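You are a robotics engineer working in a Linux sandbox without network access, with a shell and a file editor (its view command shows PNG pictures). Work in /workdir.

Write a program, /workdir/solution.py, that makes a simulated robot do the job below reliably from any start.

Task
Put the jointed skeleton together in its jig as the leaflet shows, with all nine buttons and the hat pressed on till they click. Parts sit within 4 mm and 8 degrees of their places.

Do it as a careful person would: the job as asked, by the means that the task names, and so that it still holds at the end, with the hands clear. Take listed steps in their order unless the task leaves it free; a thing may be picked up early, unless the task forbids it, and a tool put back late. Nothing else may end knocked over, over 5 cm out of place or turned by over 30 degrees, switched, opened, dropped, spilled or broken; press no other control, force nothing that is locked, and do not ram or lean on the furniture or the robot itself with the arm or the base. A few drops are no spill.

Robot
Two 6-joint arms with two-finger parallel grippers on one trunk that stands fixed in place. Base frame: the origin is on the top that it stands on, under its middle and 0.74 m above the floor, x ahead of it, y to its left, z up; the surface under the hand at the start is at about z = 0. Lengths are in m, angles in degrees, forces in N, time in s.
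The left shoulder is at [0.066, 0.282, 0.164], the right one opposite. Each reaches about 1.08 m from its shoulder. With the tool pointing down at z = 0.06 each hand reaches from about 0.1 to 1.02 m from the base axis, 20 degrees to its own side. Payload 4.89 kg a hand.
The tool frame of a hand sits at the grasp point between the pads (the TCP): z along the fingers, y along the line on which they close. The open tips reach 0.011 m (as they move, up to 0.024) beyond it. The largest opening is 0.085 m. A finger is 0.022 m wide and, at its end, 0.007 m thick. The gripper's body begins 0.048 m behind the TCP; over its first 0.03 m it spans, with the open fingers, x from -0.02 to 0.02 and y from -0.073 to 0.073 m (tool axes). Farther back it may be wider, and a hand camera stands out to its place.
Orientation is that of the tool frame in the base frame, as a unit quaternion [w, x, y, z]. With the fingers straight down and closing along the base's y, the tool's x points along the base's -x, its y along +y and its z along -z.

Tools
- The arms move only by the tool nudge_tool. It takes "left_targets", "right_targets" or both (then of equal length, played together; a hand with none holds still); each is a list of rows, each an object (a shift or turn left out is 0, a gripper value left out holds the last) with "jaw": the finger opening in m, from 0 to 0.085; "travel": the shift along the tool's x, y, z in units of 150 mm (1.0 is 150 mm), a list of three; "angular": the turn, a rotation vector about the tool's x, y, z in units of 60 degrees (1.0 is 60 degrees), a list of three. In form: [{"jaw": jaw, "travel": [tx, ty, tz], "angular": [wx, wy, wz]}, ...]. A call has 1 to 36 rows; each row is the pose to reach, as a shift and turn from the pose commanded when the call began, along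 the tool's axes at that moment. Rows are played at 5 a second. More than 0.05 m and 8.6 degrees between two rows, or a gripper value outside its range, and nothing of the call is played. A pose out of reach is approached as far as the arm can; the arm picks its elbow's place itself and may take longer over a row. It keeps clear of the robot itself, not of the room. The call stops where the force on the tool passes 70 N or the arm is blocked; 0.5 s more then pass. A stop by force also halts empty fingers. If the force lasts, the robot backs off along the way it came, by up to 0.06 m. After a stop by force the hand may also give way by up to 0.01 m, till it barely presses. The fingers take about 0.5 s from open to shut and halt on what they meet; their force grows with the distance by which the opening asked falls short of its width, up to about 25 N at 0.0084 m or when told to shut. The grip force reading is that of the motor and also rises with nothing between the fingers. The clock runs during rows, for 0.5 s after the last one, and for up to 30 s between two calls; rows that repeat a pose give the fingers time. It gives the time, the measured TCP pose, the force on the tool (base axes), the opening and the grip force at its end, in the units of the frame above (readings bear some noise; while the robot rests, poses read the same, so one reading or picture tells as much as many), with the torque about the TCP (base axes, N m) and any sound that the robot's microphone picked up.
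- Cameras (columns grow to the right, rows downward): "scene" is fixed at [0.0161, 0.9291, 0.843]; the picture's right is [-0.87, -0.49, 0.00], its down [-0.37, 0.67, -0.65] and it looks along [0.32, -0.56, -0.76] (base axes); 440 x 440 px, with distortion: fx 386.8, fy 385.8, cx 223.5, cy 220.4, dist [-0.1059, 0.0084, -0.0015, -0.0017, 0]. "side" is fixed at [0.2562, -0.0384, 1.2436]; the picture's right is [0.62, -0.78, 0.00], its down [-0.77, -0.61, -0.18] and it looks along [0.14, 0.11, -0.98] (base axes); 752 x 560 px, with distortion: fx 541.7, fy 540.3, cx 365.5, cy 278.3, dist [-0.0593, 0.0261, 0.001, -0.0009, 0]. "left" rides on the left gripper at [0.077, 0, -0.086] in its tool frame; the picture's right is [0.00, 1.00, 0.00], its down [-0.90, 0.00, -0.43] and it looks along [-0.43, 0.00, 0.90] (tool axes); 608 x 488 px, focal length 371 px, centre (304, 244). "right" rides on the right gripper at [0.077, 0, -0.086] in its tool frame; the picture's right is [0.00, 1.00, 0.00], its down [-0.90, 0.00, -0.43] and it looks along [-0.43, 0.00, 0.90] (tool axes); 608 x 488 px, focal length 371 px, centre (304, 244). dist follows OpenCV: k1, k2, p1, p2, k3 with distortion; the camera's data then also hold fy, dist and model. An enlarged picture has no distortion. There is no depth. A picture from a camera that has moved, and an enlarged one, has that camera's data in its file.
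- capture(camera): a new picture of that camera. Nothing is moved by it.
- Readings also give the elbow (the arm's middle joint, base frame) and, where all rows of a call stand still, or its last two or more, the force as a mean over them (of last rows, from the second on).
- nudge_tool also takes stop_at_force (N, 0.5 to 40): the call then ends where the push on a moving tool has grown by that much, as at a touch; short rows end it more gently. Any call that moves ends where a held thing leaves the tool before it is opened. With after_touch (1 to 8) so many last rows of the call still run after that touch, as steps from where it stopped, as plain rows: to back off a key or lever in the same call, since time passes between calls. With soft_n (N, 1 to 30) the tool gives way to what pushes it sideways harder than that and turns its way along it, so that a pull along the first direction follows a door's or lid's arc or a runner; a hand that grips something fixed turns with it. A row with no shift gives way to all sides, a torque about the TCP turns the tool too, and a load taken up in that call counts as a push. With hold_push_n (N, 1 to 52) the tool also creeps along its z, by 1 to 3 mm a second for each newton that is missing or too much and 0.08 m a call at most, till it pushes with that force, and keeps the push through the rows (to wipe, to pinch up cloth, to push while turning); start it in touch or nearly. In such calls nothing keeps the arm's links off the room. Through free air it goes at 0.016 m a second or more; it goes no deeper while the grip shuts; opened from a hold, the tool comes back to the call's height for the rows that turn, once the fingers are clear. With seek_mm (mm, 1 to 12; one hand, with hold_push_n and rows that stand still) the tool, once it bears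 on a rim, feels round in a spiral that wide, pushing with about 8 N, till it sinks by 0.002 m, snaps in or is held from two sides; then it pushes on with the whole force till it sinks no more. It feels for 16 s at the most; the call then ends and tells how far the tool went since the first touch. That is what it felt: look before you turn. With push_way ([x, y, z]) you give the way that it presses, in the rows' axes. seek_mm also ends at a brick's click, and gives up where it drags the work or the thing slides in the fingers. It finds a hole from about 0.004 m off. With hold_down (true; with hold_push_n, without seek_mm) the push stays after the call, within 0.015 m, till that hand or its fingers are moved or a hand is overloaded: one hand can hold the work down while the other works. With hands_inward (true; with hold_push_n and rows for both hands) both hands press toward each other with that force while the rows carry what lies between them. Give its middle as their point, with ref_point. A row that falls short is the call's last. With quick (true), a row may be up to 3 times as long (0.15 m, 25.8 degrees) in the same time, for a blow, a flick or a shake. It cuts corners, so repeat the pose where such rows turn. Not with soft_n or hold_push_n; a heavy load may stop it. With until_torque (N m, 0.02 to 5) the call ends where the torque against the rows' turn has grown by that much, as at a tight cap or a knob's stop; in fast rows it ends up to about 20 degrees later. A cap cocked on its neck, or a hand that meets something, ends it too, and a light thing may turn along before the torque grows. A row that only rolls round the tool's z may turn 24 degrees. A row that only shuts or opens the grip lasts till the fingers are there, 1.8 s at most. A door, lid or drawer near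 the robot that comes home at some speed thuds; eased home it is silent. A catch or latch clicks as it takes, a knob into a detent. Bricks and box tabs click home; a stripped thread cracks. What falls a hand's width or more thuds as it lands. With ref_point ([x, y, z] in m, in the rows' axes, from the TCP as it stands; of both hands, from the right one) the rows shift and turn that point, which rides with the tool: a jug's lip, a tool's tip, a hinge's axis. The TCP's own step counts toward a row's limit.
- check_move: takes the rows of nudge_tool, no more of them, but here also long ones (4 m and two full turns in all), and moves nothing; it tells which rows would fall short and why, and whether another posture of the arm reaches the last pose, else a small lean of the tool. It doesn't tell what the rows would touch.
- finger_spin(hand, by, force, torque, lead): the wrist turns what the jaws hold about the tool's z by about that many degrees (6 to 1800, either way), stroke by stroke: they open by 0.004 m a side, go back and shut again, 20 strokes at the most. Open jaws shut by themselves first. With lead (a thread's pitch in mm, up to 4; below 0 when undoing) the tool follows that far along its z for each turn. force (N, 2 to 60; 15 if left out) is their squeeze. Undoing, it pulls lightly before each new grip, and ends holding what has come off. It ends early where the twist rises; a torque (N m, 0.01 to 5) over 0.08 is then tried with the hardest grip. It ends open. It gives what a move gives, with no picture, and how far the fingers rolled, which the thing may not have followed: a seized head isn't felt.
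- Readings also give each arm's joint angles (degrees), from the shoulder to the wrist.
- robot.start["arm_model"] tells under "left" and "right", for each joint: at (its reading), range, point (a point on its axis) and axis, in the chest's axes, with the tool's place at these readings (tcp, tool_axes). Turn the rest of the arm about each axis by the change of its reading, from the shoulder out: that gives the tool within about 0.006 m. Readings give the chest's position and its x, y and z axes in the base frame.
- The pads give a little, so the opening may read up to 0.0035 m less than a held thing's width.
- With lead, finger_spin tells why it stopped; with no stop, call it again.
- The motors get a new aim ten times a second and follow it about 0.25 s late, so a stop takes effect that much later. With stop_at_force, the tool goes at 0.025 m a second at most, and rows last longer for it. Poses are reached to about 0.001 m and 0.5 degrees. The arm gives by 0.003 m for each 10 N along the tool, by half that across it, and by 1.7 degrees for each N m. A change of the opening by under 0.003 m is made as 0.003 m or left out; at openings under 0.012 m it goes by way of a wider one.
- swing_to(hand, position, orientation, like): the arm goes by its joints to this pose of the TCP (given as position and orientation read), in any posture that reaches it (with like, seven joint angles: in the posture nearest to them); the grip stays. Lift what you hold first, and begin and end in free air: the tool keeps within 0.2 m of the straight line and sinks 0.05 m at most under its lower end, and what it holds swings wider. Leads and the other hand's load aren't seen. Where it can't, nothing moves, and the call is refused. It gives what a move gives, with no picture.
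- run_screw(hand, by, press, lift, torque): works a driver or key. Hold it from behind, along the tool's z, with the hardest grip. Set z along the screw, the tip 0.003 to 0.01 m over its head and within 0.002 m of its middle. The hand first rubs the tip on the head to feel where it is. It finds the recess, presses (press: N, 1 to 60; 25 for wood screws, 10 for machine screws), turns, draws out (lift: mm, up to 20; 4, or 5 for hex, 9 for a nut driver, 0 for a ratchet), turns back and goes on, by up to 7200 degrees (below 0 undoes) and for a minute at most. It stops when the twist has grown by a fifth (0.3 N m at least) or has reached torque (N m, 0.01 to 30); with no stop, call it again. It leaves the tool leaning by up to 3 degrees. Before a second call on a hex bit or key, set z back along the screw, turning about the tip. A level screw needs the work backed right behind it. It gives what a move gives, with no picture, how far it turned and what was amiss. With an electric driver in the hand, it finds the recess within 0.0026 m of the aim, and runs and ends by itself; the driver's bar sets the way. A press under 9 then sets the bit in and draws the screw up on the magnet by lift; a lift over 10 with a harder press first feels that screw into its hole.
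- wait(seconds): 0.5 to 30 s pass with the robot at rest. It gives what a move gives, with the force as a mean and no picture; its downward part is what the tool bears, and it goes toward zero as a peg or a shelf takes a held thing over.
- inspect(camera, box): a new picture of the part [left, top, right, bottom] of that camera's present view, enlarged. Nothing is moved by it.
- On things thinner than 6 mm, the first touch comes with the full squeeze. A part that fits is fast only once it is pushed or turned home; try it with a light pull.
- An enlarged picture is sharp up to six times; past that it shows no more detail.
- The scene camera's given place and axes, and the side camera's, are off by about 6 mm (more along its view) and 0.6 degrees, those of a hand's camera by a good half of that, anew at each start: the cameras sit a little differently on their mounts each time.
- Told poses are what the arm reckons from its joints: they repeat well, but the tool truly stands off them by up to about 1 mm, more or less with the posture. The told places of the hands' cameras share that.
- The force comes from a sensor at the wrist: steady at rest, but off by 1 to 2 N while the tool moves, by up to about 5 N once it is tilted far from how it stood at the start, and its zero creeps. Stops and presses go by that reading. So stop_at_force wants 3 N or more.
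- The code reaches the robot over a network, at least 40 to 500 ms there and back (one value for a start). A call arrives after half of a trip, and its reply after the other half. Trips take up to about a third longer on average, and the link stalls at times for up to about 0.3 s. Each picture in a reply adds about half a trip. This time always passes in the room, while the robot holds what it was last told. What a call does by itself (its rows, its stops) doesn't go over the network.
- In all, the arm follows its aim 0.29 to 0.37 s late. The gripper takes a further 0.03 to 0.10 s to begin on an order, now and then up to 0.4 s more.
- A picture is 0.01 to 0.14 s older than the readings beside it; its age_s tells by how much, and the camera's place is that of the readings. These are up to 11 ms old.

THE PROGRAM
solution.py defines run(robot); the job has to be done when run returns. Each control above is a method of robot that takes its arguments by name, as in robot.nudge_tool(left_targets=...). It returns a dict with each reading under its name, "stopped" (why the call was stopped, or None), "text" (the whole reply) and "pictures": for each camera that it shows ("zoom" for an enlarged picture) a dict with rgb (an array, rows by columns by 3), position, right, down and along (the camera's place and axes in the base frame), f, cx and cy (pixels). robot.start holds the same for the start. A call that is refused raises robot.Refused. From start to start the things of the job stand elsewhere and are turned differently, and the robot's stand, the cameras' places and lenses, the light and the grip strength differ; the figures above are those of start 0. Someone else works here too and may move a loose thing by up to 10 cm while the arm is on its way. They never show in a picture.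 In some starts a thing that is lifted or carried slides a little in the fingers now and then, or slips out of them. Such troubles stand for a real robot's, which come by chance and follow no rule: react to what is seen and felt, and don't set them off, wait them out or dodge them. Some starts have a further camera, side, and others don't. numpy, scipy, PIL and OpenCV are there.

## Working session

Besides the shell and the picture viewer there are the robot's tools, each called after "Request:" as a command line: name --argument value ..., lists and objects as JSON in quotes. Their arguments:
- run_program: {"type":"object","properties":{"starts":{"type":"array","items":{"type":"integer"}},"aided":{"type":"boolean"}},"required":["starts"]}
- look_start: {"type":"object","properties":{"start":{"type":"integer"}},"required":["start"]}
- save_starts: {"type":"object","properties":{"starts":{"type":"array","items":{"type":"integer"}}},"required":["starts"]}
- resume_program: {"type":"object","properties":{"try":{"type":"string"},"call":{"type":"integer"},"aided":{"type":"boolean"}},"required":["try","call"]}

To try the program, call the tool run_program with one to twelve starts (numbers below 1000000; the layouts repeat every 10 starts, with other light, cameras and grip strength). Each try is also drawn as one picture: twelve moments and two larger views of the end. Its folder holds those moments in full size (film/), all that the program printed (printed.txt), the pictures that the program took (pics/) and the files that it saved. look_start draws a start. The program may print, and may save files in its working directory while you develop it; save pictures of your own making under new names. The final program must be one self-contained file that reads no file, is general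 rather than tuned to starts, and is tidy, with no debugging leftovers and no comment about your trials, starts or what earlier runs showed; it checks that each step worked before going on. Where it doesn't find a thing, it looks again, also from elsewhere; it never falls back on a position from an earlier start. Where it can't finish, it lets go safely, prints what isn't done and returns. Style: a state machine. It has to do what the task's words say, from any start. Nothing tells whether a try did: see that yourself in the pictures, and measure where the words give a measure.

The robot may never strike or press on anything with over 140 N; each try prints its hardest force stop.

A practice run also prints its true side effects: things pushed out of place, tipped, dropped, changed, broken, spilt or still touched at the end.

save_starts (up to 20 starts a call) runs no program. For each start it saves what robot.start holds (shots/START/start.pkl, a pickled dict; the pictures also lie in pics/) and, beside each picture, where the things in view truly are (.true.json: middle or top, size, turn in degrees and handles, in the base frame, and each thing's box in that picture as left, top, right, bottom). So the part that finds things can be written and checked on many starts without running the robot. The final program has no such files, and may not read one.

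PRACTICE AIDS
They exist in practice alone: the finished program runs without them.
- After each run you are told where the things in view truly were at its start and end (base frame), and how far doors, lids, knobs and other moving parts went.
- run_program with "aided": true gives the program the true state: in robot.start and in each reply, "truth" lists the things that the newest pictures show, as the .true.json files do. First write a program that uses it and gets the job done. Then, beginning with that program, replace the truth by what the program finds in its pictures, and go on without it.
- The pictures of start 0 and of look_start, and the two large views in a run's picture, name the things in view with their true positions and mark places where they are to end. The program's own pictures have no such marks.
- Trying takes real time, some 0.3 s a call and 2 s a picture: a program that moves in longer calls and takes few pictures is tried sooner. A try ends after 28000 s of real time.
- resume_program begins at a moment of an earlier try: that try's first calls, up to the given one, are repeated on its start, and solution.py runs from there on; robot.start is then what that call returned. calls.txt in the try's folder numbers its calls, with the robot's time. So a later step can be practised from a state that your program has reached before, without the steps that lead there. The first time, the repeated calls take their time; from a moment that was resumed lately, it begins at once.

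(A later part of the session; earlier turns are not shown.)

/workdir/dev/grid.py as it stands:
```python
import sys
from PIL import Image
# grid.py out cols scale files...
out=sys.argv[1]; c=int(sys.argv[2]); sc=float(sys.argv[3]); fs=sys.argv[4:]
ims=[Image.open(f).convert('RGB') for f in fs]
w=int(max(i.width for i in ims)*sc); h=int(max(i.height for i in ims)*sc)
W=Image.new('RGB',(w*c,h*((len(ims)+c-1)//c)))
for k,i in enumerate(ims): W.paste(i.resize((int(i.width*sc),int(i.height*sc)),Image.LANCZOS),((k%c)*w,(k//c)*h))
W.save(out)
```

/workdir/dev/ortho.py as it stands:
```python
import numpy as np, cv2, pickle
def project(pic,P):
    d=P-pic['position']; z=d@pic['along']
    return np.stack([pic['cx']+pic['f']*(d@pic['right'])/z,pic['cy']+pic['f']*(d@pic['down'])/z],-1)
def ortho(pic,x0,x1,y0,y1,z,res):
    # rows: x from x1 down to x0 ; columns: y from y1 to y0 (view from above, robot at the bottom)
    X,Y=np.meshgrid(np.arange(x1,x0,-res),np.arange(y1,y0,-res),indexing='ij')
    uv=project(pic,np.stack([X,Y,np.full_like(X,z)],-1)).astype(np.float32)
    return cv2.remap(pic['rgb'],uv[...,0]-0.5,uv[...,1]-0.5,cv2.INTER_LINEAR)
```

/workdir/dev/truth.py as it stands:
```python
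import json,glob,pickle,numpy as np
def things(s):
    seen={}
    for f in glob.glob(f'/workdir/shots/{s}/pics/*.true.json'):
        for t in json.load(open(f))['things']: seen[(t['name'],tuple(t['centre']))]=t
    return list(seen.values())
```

```bash
cd /workdir; ls runs/003_start0 runs/003_start0/pics | head -80; ls runs/010_start3 runs/009_start10; cat dev/fit2.py dev/fitshape.py dev/meas.py; python3 -c "
import json
print(json.dumps(json.load(open('shots/0/pics/000_side.true.json')))[:3000])"; ls shots/0/pics
```

```text
runs/003_start0:
btn.png
btn_side.png
btn_side0.png
calls.txt
film
film.png
foreR.png
fore_side.png
fore_side0.png
hat.png
jig.png
jig_0.27_-0.04.png
jig_0.27_0.08.png
jig_0.27_0.2.png
jig_0.37_-0.04.png
jig_0.37_0.08.png
jig_0.37_0.2.png
leaf.png
leaf00.png
leaf01.png
leaf02.png
leaf10.png
leaf11.png
leaf12.png
near.png
pics
printed.txt
rib.png
saved.pkl
shinL.png
shinR.png
skull.png
solution.py
thighL.png
upL.png

runs/003_start0/pics:
000_left.json
000_left.png
000_right.json
000_right.png
000_scene.json
000_scene.png
000_side.json
000_side.png
003_left.json
003_left.png
004_zoom.json
004_zoom.png
005_zoom.json
005_zoom.png
006_zoom.json
006_zoom.png
008_zoom.json
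008_zoom.png
009_zoom.json
009_zoom.png
010_zoom.json
010_zoom.png
012_left.json
012_left.png
015_zoom.json
015_zoom.png
017_zoom.json
017_zoom.png
019_zoom.json
019_zoom.png
022_zoom.json
022_zoom.png
024_zoom.json
024_zoom.png
026_zoom.json
026_zoom.png
030_zoom.json
030_zoom.png
032_zoom.json
032_zoom.png
035_zoom.json
035_zoom.png
runs/009_start10:
calls.txt
film
film.png
left0.png
left1.png
left2.png
left3.png
left4.png
pics
printed.txt
right0.png
right1.png
right2.png
right3.png
right4.png
saved.pkl
solution.py

runs/010_start3:
a0.png
a1.png
a2.png
a3.png
b0.png
b1.png
c0.png
c1.png
calls.txt
film
film.png
left0.png
left1.png
left2.png
left3.png
left4.png
left5.png
left6.png
left7.png
left8.png
left9.png
pics
printed.txt
right0.png
right1.png
right2.png
right3.png
right4.png
right5.png
right6.png
right7.png
right8.png
right9.png
saved.pkl
solution.py
from fitshape import *
im=view('hat',(0.155,-0.338),-104,0.008,0.04,0.04)
f=im.astype(float); g=(f[...,0]-f[...,1]); g=cv2.GaussianBlur(g,(0,0),1.5)
m=((g>8)&(cv2.GaussianBlur(f[...,0],(0,0),1.5)>70)).astype(np.uint8)
cs,hi=cv2.findContours(m,cv2.RETR_CCOMP,cv2.CHAIN_APPROX_NONE); cs=sorted(cs,key=cv2.contourArea)[::-1]
T=lambda C:np.stack([C[:,0,0]*0.1-40,40-C[:,0,1]*0.1],1)
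P=T(cs[0])[::3]; Hh=T(cs[1]); hc=Hh.mean(0); print('hole',hc,np.linalg.norm(Hh-hc,axis=1).mean())
fh=lambda a:[sym((a[0],a[1],a[2])),sym((a[3],4,0),(a[4],a[5],0))]
a0=[24,0,4,15,17,30]
def loc(P,x):
    t=np.radians(x[2]); return (P-x[:2])@np.array([[np.cos(t),-np.sin(t)],[np.sin(t),np.cos(t)]])
res=lambda x:sdf(loc(P,np.r_[hc,x[0]]),fh(x[1:]))+0.05
r=least_squares(res,np.r_[0,a0],loss='soft_l1',f_scale=0.1); print(r.x.round(2),res(r.x).std())
O=loc(T(max(cv2.findContours((g>70).astype(np.uint8),cv2.RETR_EXTERNAL,cv2.CHAIN_APPROX_NONE)[0],key=cv2.contourArea)),np.r_[hc,r.x[0]]); print('band',O.min(0),O.max(0))
# jig
SH=dict(rib=M['rib'][0]([11,46,-22,8,37,-21,34.6,-57.4,6,16,-71,13,28,-127,11,23,-116,6,-132,10]),shinR=shin([11,6.8,-69,9,26,-73,5.5,0]),fore=M['foreR'][0]([11,6.8,-60,11.5,14.1,-72.6,3.1,8.1,-60.5,6.9,-77.6,3.3,-79,3.5]))
SH['shinL']=[[(-x,y,r) for x,y,r in h] for h in SH['shinR']]
im=view('jig',(0.34,0.07),0,0.008,0.14,0.2,res=0.00025); g=cv2.GaussianBlur(im[...,2],(0,0),1.5)
cv2.imwrite('/tmp/a.png',im[:,:,::-1])
m=cv2.morphologyEx((g>115).astype(np.uint8),cv2.MORPH_OPEN,np.ones((9,9)))
cs=[c for c in cv2.findContours(m,cv2.RETR_EXTERNAL,cv2.CHAIN_APPROX_NONE)[0] if cv2.contourArea(c)>8000]
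Ps=[np.stack([c[:,0,0]*0.25-140,200-c[:,0,1]*0.25],1) for c in cs]
G=dict(rib=('rib',(10,120,0)),fN=('fore',(-85,54,-8)),fF=('fore',(104,54,12)),sN=('shinL',(-42,-85,5)),sF=('shinR',(62,-85,-5)))
X={}
for k,(n,p0) in G.items():
    P=min(Ps,key=lambda P:np.abs(sdf(loc(P[::10],np.array(p0)),SH[n])).mean())[::3]
    res=lambda x:sdf(loc(P,x),SH[n])-x[3]
    r=least_squares(res,np.r_[p0,0.],loss='cauchy',f_scale=0.2); X[k]=r.x
    print(k,r.x.round(2),np.median(abs(res(r.x))).round(3),'rel',loc(r.x[None,:2],X['rib']).round(2),(r.x[2]-X['rib'][2]).round(2))
from meas import *
from scipy.optimize import least_squares
A=np.radians(np.arange(0,360,0.25)); N=np.stack([np.cos(A),np.sin(A)],1)
def sdf(P,hulls):
    return np.min([ (P@N.T-(np.array(h)[:,:2]@N.T+np.array(h)[:,2:]).max(0)).max(1) for h in hulls],0)
def sym(*c): return [k for x,y,r in c for k in ([(x,y,r),(-x,y,r)] if x else [(x,y,r)])]
M={}
M['rib']=(lambda a:[[(0,0,a[0])],[(a[1],a[2],a[0])],[(-a[1],a[2],a[0])],[(0,-8,a[3]),(0,-120,a[3])],sym((a[4],a[5],6),(a[6],a[7],a[8]),(a[9],a[10],a[11])),sym((a[12],a[13],a[14]),(a[15],a[16],a[17]),(0,a[18],a[19]))],
  [11,46,-22,8,37,-20.6,35,-57,6,16,-72,12,28,-127,11,22,-115,6,-132,10],(5.7,62.4,0))
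shin=lambda a:[[(0,0,a[0])],[(0,0,a[1]),(0,a[2],a[1])],[(a[7],a[2],a[3]),(a[4],a[5],a[6])]]
M['shinR']=(shin,[11,7,-68,9,26,-72,6,0.1],(-5,35.5,0))
M['shinL']=(lambda a:[[(-x,y,r) for x,y,r in h] for h in shin(a)],[11,7,-68,9,26,-72,6,0.1],(12.5,38.6,0))
M['thighL']=(lambda a:[[(0,a[0]/2,a[1])],[(0,-a[0]/2,a[1])],[(0,a[0]/2,a[2]),(0,-a[0]/2,a[2])]],[82,11,7],(-6,-2,0))
M['upL']=(M['thighL'][0],[66,11,7],(-6,0.6,0))
M['foreR']=(lambda a:[[(0,0,a[0])],[(0,0,a[1]),(0,-55,a[1])],[(0,a[2],a[3])]]+[[(s*a[4],a[5],a[6]),(s*a[7],a[8],a[6])] for s in (1,-1)]+[[(s*a[9],a[10],a[11]),(s*a[7]/2,a[8],5)] for s in (1,-1)]+[[(0,a[12],a[13]),(0,-60,5)]],
   [11,7,-59,11,14,-72,3,8,-60,7,-77,3,-79,3],(0,41.2,0.5))
M['skull']=(lambda a:[[(0,0,a[0])],[(0,0,a[1]),(0,20,a[1])],sym((0,a[2],a[3]),(a[4],a[5],a[6]))],[11,7,50,27,8,22,7],(5.6,-36.2,0))
POSE=dict(rib=((0.269,0.396),-6,0.07,0.085),shinL=((0.584,0.629),-100,0.03,0.055),shinR=((0.445,-0.187),-165,0.03,0.055),thighL=((0.605,0.53),122,0.02,0.06),upL=((0.34,0.672),147,0.02,0.055),foreR=((0.328,-0.19),125,0.03,0.055),skull=((0.105,-0.23),-104,0.035,0.055),hat=((0.167,-0.318),0,0.04,0.04))
if __name__=='__main__':
  for name,(f,a0,p0) in M.items():
    c,yaw,w,h=POSE[name]
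    im=view(name,c,yaw,0.008,w,h); C=contour(im)[::4]; P=np.stack([C[:,0]*0.1-w*1000,h*1000-C[:,1]*0.1],1)
    def res(x):
        t=np.radians(x[2]); Q=(P-x[:2])@np.array([[np.cos(t),-np.sin(t)],[np.sin(t),np.cos(t)]])
        return np.r_[sdf(Q,f(x[3:]))+0.05,0.02*(x[3:]-a0)]
    r=least_squares(res,np.r_[p0,a0],loss='soft_l1',f_scale=0.1,diff_step=None,x_scale=1)
    e=res(r.x); print(name,r.x[:3].round(2),r.x[3:].round(2).tolist(),'rms',e.std().round(3),'max',abs(e).max().round(2))
import sys; sys.path.insert(0,'/workdir/dev')
from ortho import *
S=pickle.load(open('/workdir/runs/003_start0/saved.pkl','rb'))
def view(name,c,yaw,z,w,h,res=0.0001,pic=None):
    # part frame: u to the right, v up
    U,V=np.meshgrid(np.arange(-w,w,res),np.arange(h,-h,-res))
    ca,sa=np.cos(np.radians(yaw)),np.sin(np.radians(yaw))
    P=np.stack([c[0]+ca*U-sa*V,c[1]+sa*U+ca*V,np.full_like(U,z)],-1)
    uv=project(pic or S[name],P).astype(np.float32)
    return cv2.remap((pic or S[name])['rgb'],uv[...,0]-0.5,uv[...,1]-0.5,cv2.INTER_CUBIC)
def contour(im,thr=None):
    g=im[...,0].astype(np.uint8); g=cv2.GaussianBlur(g,(0,0),1.5)
    t,m=cv2.threshold(g,0,255,cv2.THRESH_OTSU)
    if thr: m=(g>thr).astype(np.uint8)
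    cs,_=cv2.findContours(m,cv2.RETR_EXTERNAL,cv2.CHAIN_APPROX_NONE)
    return max(cs,key=cv2.contourArea)[:,0].astype(float)
if __name__=='__main__':
  for name,c,yaw,w,h in (('rib',(0.269,0.396),-6,0.065,0.085),('shinL',(0.584,0.629),-100,0.03,0.055),('shinR',(0.445,-0.187),-165,0.03,0.055),('thighL',(0.605,0.53),122,0.02,0.06),('upL',(0.34,0.672),147,0.02,0.055),('foreR',(0.328,-0.19),125,0.03,0.055),('skull',(0.105,-0.23),-104,0.035,0.055)):
    im=view(name,c,yaw,0.008,w,h); C=contour(im); P=np.stack([C[:,0]*0.1-w*1000,h*1000-C[:,1]*0.1],1)
    print(name,P.min(0).round(1),P.max(0).round(1),np.ptp(P,axis=0).round(2))
    cv2.imwrite(f'/tmp/m_{name}.png',im[:,:,::-1])
{"time_s": 0.0, "things": [{"name": "rib cage", "centre": [0.269, 0.396, 0.011], "size": [0.114, 0.153, 0.022], "yaw": -6.0, "tilt": 0, "foot_top_z": [0.0, 0.022], "box": [195, 231, 258, 293]}, {"name": "forearm bone", "centre": [0.138, 0.618, 0.011], "size": [0.034, 0.094, 0.022], "yaw": 120.0, "tilt": 0, "foot_top_z": [0.0, 0.022], "box": [118, 228, 133, 248]}, {"name": "shin bone", "centre": [0.584, 0.629, 0.011], "size": [0.042, 0.09, 0.022], "yaw": -100.0, "tilt": 0, "foot_top_z": [0.0, 0.022], "box": [222, 100, 259, 126]}, {"name": "forearm bone", "centre": [0.328, -0.19, 0.011], "size": [0.034, 0.094, 0.022], "yaw": 125.0, "tilt": 0, "foot_top_z": [0.0, 0.022], "box": [432, 379, 447, 421]}, {"name": "shin bone", "centre": [0.445, -0.187, 0.011], "size": [0.042, 0.09, 0.022], "yaw": -165.0, "tilt": 0, "foot_top_z": [0.0, 0.022], "box": [448, 344, 490, 364]}, {"name": "skull", "centre": [0.105, -0.23, 0.007], "size": [0.054, 0.088, 0.014], "yaw": -104.0, "tilt": 0, "foot_top_z": [0.0, 0.014], "box": [375, 473, 410, 507]}, {"name": "upper arm bone", "centre": [0.34, 0.672, 0.004], "size": [0.022, 0.088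, 0.008], "yaw": 147.0, "tilt": 0, "foot_top_z": [0.0, 0.008], "box": [154, 155, 171, 189]}, {"name": "thigh bone", "centre": [0.605, 0.53, 0.004], "size": [0.022, 0.104, 0.008], "yaw": 122.0, "tilt": 0, "foot_top_z": [0.0, 0.008], "box": [269, 118, 280, 147]}, {"name": "upper arm bone", "centre": [0.666, -0.343, 0.004], "size": [0.022, 0.088, 0.008], "yaw": 1.0, "tilt": 0, "foot_top_z": [0.0, 0.008], "box": [562, 311, 596, 338]}, {"name": "thigh bone", "centre": [0.639, -0.139, 0.004], "size": [0.022, 0.104, 0.008], "yaw": -11.0, "tilt": 0, "foot_top_z": [0.0, 0.008], "box": [485, 262, 519, 298]}, {"name": "orange button", "centre": [0.39, 0.371, 0.006], "size": [0.016, 0.016, 0.011], "yaw": 164.0, "tilt": 0, "foot_top_z": [0.0, 0.011], "box": [264, 226, 272, 233]}, {"name": "orange button", "centre": [0.427, 0.415, 0.006], "size": [0.016, 0.016, 0.011], "yaw": 71.0, "tilt": 0, "foot_top_z": [0.0, 0.011], "box": [261, 203, 267, 211]}, {"name": "orange button", "centre": [0.592, 0.46, 0.006], "size": [0.016, 0.016, 0.011], "yaw": 11.0, "tilt": 0, "foot_top_z": [0.0, 0.011], "box": [291, 143, 297, 150]}, {"name": "orange button", "centre": [0.449, 0.513, 0.006], "size": [0.016, 0.016, 0.011], "yaw": -9.0, "tilt": 0, "foot_top_z": [0.0, 0.011], "box": [236, 173, 244, 180]}, {"name": "orange button", "centre": [0.472, -0.414, 0.006], "size": [0.016, 0.016, 0.011], "yaw": -11.0, "tilt": 0, "foot_top_z": [0.0, 0.011], "box": [552, 408, 560, 415]}, {"name": "orange button", "centre": [0.272, -0.347, 0.006], "size": [0.016, 0.016, 0.011], "yaw": -72.0, "tilt": 0, "foot_top_z": [0.0, 0.011], "box": [476, 460, 484, 469]}]}
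000_left.json
000_left.png
000_left.true.json
000_right.json
000_right.png
000_right.true.json
000_scene.json
000_scene.png
000_scene.true.json
000_side.json
000_side.png
000_side.true.json
```

View /workdir/start0/pics/000_side.png

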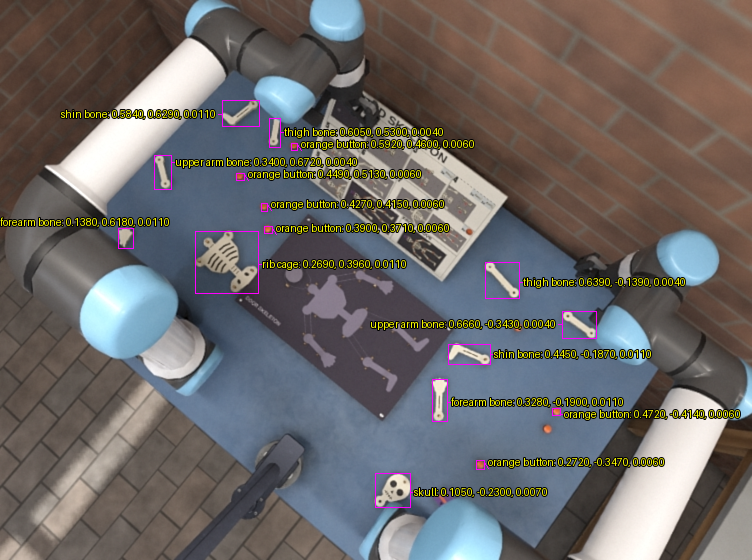

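```bash
cd /workdir/runs/003_start0; python3 ../../dev/grid.py /tmp/g.png 4 0.62 jig.png rib.png foreR.png shinR.png skull.png hat.png btn.png btn_side.png thighL.png jig_0.37_0.2.png fore_side.png leaf.png; cd ../009_start10;  python3 ../../dev/grid.py /tmp/g2.png 4 0.62 left0.png left2.png left3.png left4.png right0.png right2.png right3.png right4.png
```

```text
(no output)
```

View /tmp/g.png

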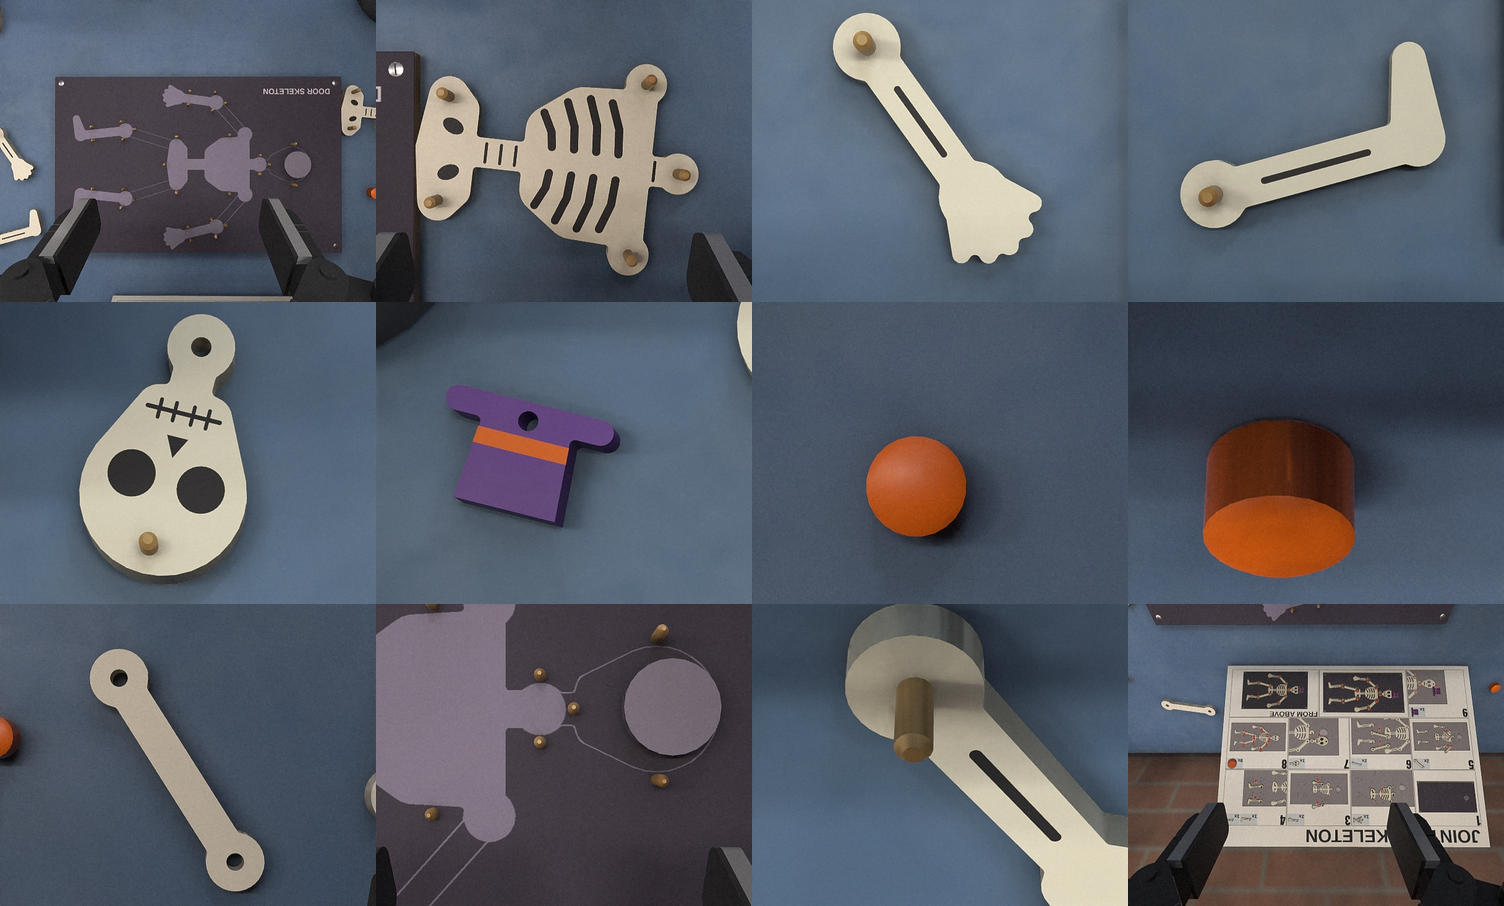

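View /tmp/g2.png

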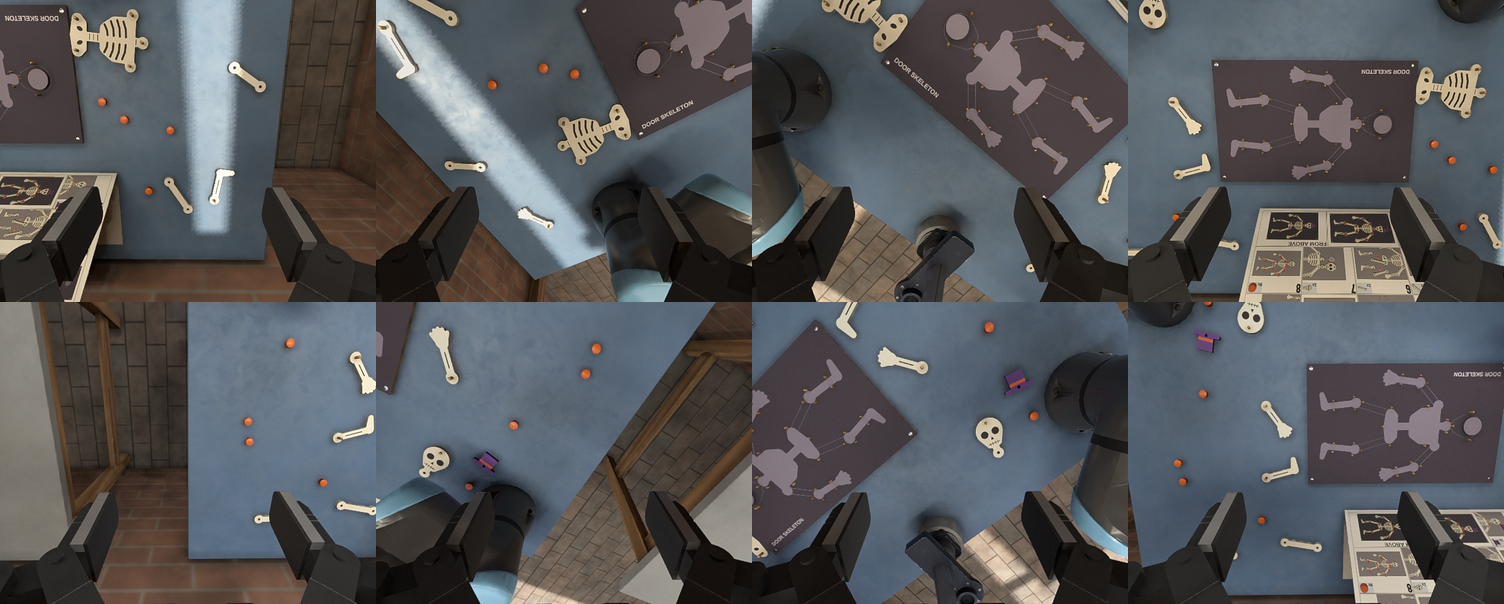

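```bash
cd /workdir; python3 - <<'E'
import pickle,numpy as np,sys
sys.path.insert(0,'dev')
from truth import things
S=pickle.load(open('runs/007_start0/saved.pkl','rb')); print({k:(v['tcp'].round(3).tolist()) for k,v in S.items()})
print([ (k,type(v)) for k,v in list(S.values())[0].items()])
st=pickle.load(open('shots/0/start.pkl','rb')); print(st.keys()); print(st['pictures'].keys(), {k:v for k,v in st['pictures']['left'].items() if k!='rgb'})
P=np.array([t['centre'] for s in range(10) for t in things(s)]); print(P.min(0),P.max(0))
import matplotlib
E
cat runs/007_start0/solution.py | tail -30; cat runs/007_start0/printed.txt | head -30
```

```text
{'grip_0_0.085': [0.4, -0.135, 0.234], 'grip_0_0.03': [0.4, -0.135, 0.234], 'grip_0_0.0': [0.4, -0.135, 0.234], 'grip_90_0.085': [0.4, -0.135, 0.234], 'grip_90_0.03': [0.4, -0.135, 0.234], 'grip_90_0.0': [0.4, -0.135, 0.234], 'fing_0.0': [0.5, 0.33, 0.035], 'fing_0.013': [0.499, 0.33, 0.035], 'fing_0.02': [0.501, 0.33, 0.035], 'fing_0.03': [0.5, 0.33, 0.035], 'fing_0.045': [0.5, 0.33, 0.035], 'fing_0.06': [0.5, 0.33, 0.035], 'fing_0.085': [0.499, 0.33, 0.034]}
[('position', <class 'numpy.ndarray'>), ('right', <class 'numpy.ndarray'>), ('down', <class 'numpy.ndarray'>), ('along', <class 'numpy.ndarray'>), ('f', <class 'float'>), ('cx', <class 'float'>), ('cy', <class 'float'>), ('age_s', <class 'float'>), ('rgb', <class 'numpy.ndarray'>), ('tcp', <class 'numpy.ndarray'>), ('R', <class 'numpy.ndarray'>), ('other', <class 'tuple'>)]
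dict_keys(['stopped', 'text', 'clock', 'left_position', 'left_orientation', 'left_contact_force', 'left_moment', 'left_width', 'left_finger_force', 'left_joint angles', 'left_elbow', 'right_position', 'right_orientation', 'right_contact_force', 'right_moment', 'right_width', 'right_finger_force', 'right_joint angles', 'right_elbow', 'chest position', 'chest axes', 'pictures', 'arm_model'])
dict_keys(['scene', 'right', 'left', 'side']) {'position': array([0.5503, 0.3098, 0.3906]), 'right': array([ 4.e-04,  1.e+00, -5.e-04]), 'down': array([ 9.025e-01, -2.000e-04,  4.307e-01]), 'along': array([ 4.307e-01, -7.000e-04, -9.025e-01]), 'f': 371.1, 'cx': 304.0, 'cy': 244.0, 'age_s': 0.037}
[ 0.073 -0.715  0.004] [0.683 0.68  0.011]
    j2,j4=np.degrees([j2,j4])
    return np.array([(-th+180)%360-180,j2,j4,j2+j4-ph,be+90,j7])
def joints(h):
    q=h.o[h.side+'_joint angles']; return np.array(q[:2]+q[3:])
import re
def run(robot):
    L=H(robot,'left'); R=H(robot,'right')
    for h in (L,R): print(joints(h),ik(h.side,h.mp,h.mR).round(1),(fk(h.side,joints(h))[0][-1]-h.mp).round(4))
    L.go([0.45,0.3,0.3],DOWN); R.go([0.45,-0.3,0.3],DOWN)
    L.go([0.40,0.15,0.12],DOWN)
    Rr=Rz(90)@Ry(-55)@DOWN
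    cam_at(R,[0.40,-0.25,0.22],Rr); print(joints(R),ik('right',R.mp,R.mR).round(1))
    for yaw in (0,90):
        for jaw in (0.085,0.03,0.0):
            o=L.go([0.40,0.15,0.12],Rz(yaw)@DOWN,jaw=jaw); o=robot.wait(seconds=1); L.upd(o); print(yaw,jaw,o['left_width'],o['left_finger_force'])
            zoom_at(R,[0.40,0.15,0.19],0.15,f'grip_{yaw}_{jaw}'); SAVED[f'grip_{yaw}_{jaw}']['other']=(L.mp.copy(),L.mR.copy())
    R.go([0.4,-0.5,0.3],DOWN)
    # touch the table with different openings
    L.go([0.5,0.33,0.1],DOWN)
    for jaw in (0.0,0.013,0.02,0.03,0.045,0.06,0.085):
        L.go([0.5,0.33,0.035],DOWN,jaw=jaw); o=robot.wait(seconds=1); L.upd(o); w=o['left_width']
        shot(L,f'fing_{jaw}')
        o=L.go([0.5,0.33,0.005],DOWN,step=0.001,stop_at_force=4)
        print('touch',jaw,w,o['left_position'],o['left_contact_force'],o['stopped'],o['clock'])
        o=robot.wait(seconds=0.6); print('   ',o['left_position'],o['left_contact_force'])
    L.go([0.5,0.33,0.1],DOWN)
    for d in (0.0002,0.0005,0.001,0.002,0.005,0.02,-0.0002,-0.0005,-0.001,-0.02):
        o=L.go(L.p+[d,d,0],DOWN); e=(L.mp-L.p)*1000; o=robot.wait(seconds=0.5); L.upd(o); print('step',d,e.round(2),((L.mp-L.p)*1000).round(2),o['left_orientation'])
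    print(o['text'])
    dump()
[-2.4  9.8 85.5 95.3 90.  -2.4] [-2.3  9.8 85.4 95.3 90.  -2.3] [-0.      0.0008 -0.0003]
[ 1.  15.4 83.5 98.8 90.   1. ] [ 1.  15.4 83.5 98.8 90.   1. ] [-0.     -0.0004  0.0003]
[  -8.2  -16.9  133.9  105.6   35.7 -104.1] [  -8.2  -16.8  133.9  105.4   35.7 -104.1]
0 0.085 0.0852 0.0
0 0.03 0.0304 0.0
0 0.0 0.0 17.9
90 0.085 0.0852 0.1
90 0.03 0.0304 0.0
90 0.0 0.0 19.5
STOPPED stopped in row 13 (left hand): the force on the tool changed by as much as was asked; the commanded pose now lies on the row's line, as far along as the tool got
touch 0.0 0.0 [0.5001, 0.3304, 0.0238] [0.1, 0.3, 0.7] stopped in row 13 (left hand): the force on the tool changed by as much as was asked; the commanded pose now lies on the row's line, as far along as the tool got 47.9
    [0.5001, 0.3304, 0.0238] [-0.2, 0.3, 0.6]
STOPPED stopped in row 13 (left hand): the force on the tool changed by as much as was asked; the commanded pose now lies on the row's line, as far along as the tool got
touch 0.013 0.0127 [0.4994, 0.33, 0.0242] [0.2, 0.1, 0.2] stopped in row 13 (left hand): the force on the tool changed by as much as was asked; the commanded pose now lies on the row's line, as far along as the tool got 56.8
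    [0.4994, 0.33, 0.0242] [-0.1, 0.0, 0.3]
STOPPED stopped in row 13 (left hand): the force on the tool changed by as much as was asked; the commanded pose now lies on the row's line, as far along as the tool got
touch 0.02 0.0199 [0.5007, 0.3302, 0.024] [0.2, -0.3, 0.7] stopped in row 13 (left hand): the force on the tool changed by as much as was asked; the commanded pose now lies on the row's line, as far along as the tool got 65.7
    [0.5007, 0.3302, 0.0241] [0.2, -0.4, 0.3]
STOPPED stopped in row 15 (left hand): the force on the tool changed by as much as was asked; the commanded pose now lies on the row's line, as far along as the tool got
touch 0.03 0.03 [0.5001, 0.3296, 0.0236] [0.1, -0.3, 0.4] stopped in row 15 (left hand): the force on the tool changed by as much as was asked; the commanded pose now lies on the row's line, as far along as the tool got 74.4
    [0.5001, 0.3296, 0.0236] [0.2, -0.3, 0.2]
STOPPED stopped in row 16 (left hand): the force on the tool changed by as much as was asked; the commanded pose now lies on the row's line, as far along as the tool got
touch 0.045 0.0449 [0.5002, 0.3299, 0.0218] [-0.1, 0.0, 0.8] stopped in row 16 (left hand): the force on the tool changed by as much as was asked; the commanded pose now lies on the row's line, as far along as the tool got 83.8
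    [0.5002, 0.3299, 0.0218] [0.4, -0.4, 0.7]
STOPPED stopped in row 18 (left hand): the force on the tool changed by as much as was asked; the commanded pose now lies on the row's line, as far along as the tool got
touch 0.06 0.06 [0.4998, 0.33, 0.019] [-0.2, -0.3, 0.8] stopped in row 18 (left hand): the force on the tool changed by as much as was asked; the commanded pose now lies on the row's line, as far along as the tool got 93.7
    [0.4998, 0.33, 0.019] [-0.1, -0.3, 1.0]
STOPPED stopped in row 27 (left hand): the force on the tool changed by as much as was asked; the commanded pose now lies on the row's line, as far along as the tool got
touch 0.085 0.0852 [0.4998, 0.3299, 0.0111] [0.3, -0.7, 1.4] stopped in row 27 (left hand): the force on the tool changed by as much as was asked; the commanded pose now lies on the row's line, as far along as the tool got 104.7
    [0.4998, 0.33, 0.0111] [0.4, -0.6, 1.1]Traceback (most recent call last):
  File "<stdin>", line 8, in <module>
ModuleNotFoundError: No module named 'matplotlib'
```

```bash
cd /workdir; python3 - <<'E'
import pickle,numpy as np,sys,cv2
sys.path.insert(0,'dev')
from truth import things
im=np.full((460,860,3),255,np.uint8)
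f=lambda x,y:(int(430-y*500),int(420-x*500))
for b in ((0.06,0.42),(0.06,-0.42)): cv2.circle(im,f(*b),int(0.075*500),(0,0,0),1); cv2.circle(im,f(*b),int(0.255*500),(180,180,180),1); cv2.circle(im,f(*b),int(0.925*500),(180,220,180),1)
cv2.circle(im,f(0,0),25,(0,0,0),1)
for s in range(10):
    for t in things(s):
        c=t['centre']; 
        if 'button' in t['name']: cv2.circle(im,f(*c[:2]),3,(0,120,255),-1)
        else:
            a=np.radians(t['yaw']); d=np.array([-np.sin(a),np.cos(a)])*t['size'][1]/2
            cv2.line(im,f(*(c[:2]+d)),f(*(c[:2]-d)),(0,0,200) if 'rib' in t['name'] else (0,150,0) if 'skull' in t['name'] else (200,0,0),2)
cv2.imwrite('/tmp/a.png',im)
E
cd runs/007_start0; python3 ../../dev/grid.py /tmp/g.png 4 0.55 fing_0.0.png fing_0.02.png fing_0.03.png fing_0.045.png fing_0.085.png grip_0_0.03.png grip_90_0.03.png grip_90_0.0.png
```

```text
(no output)
```

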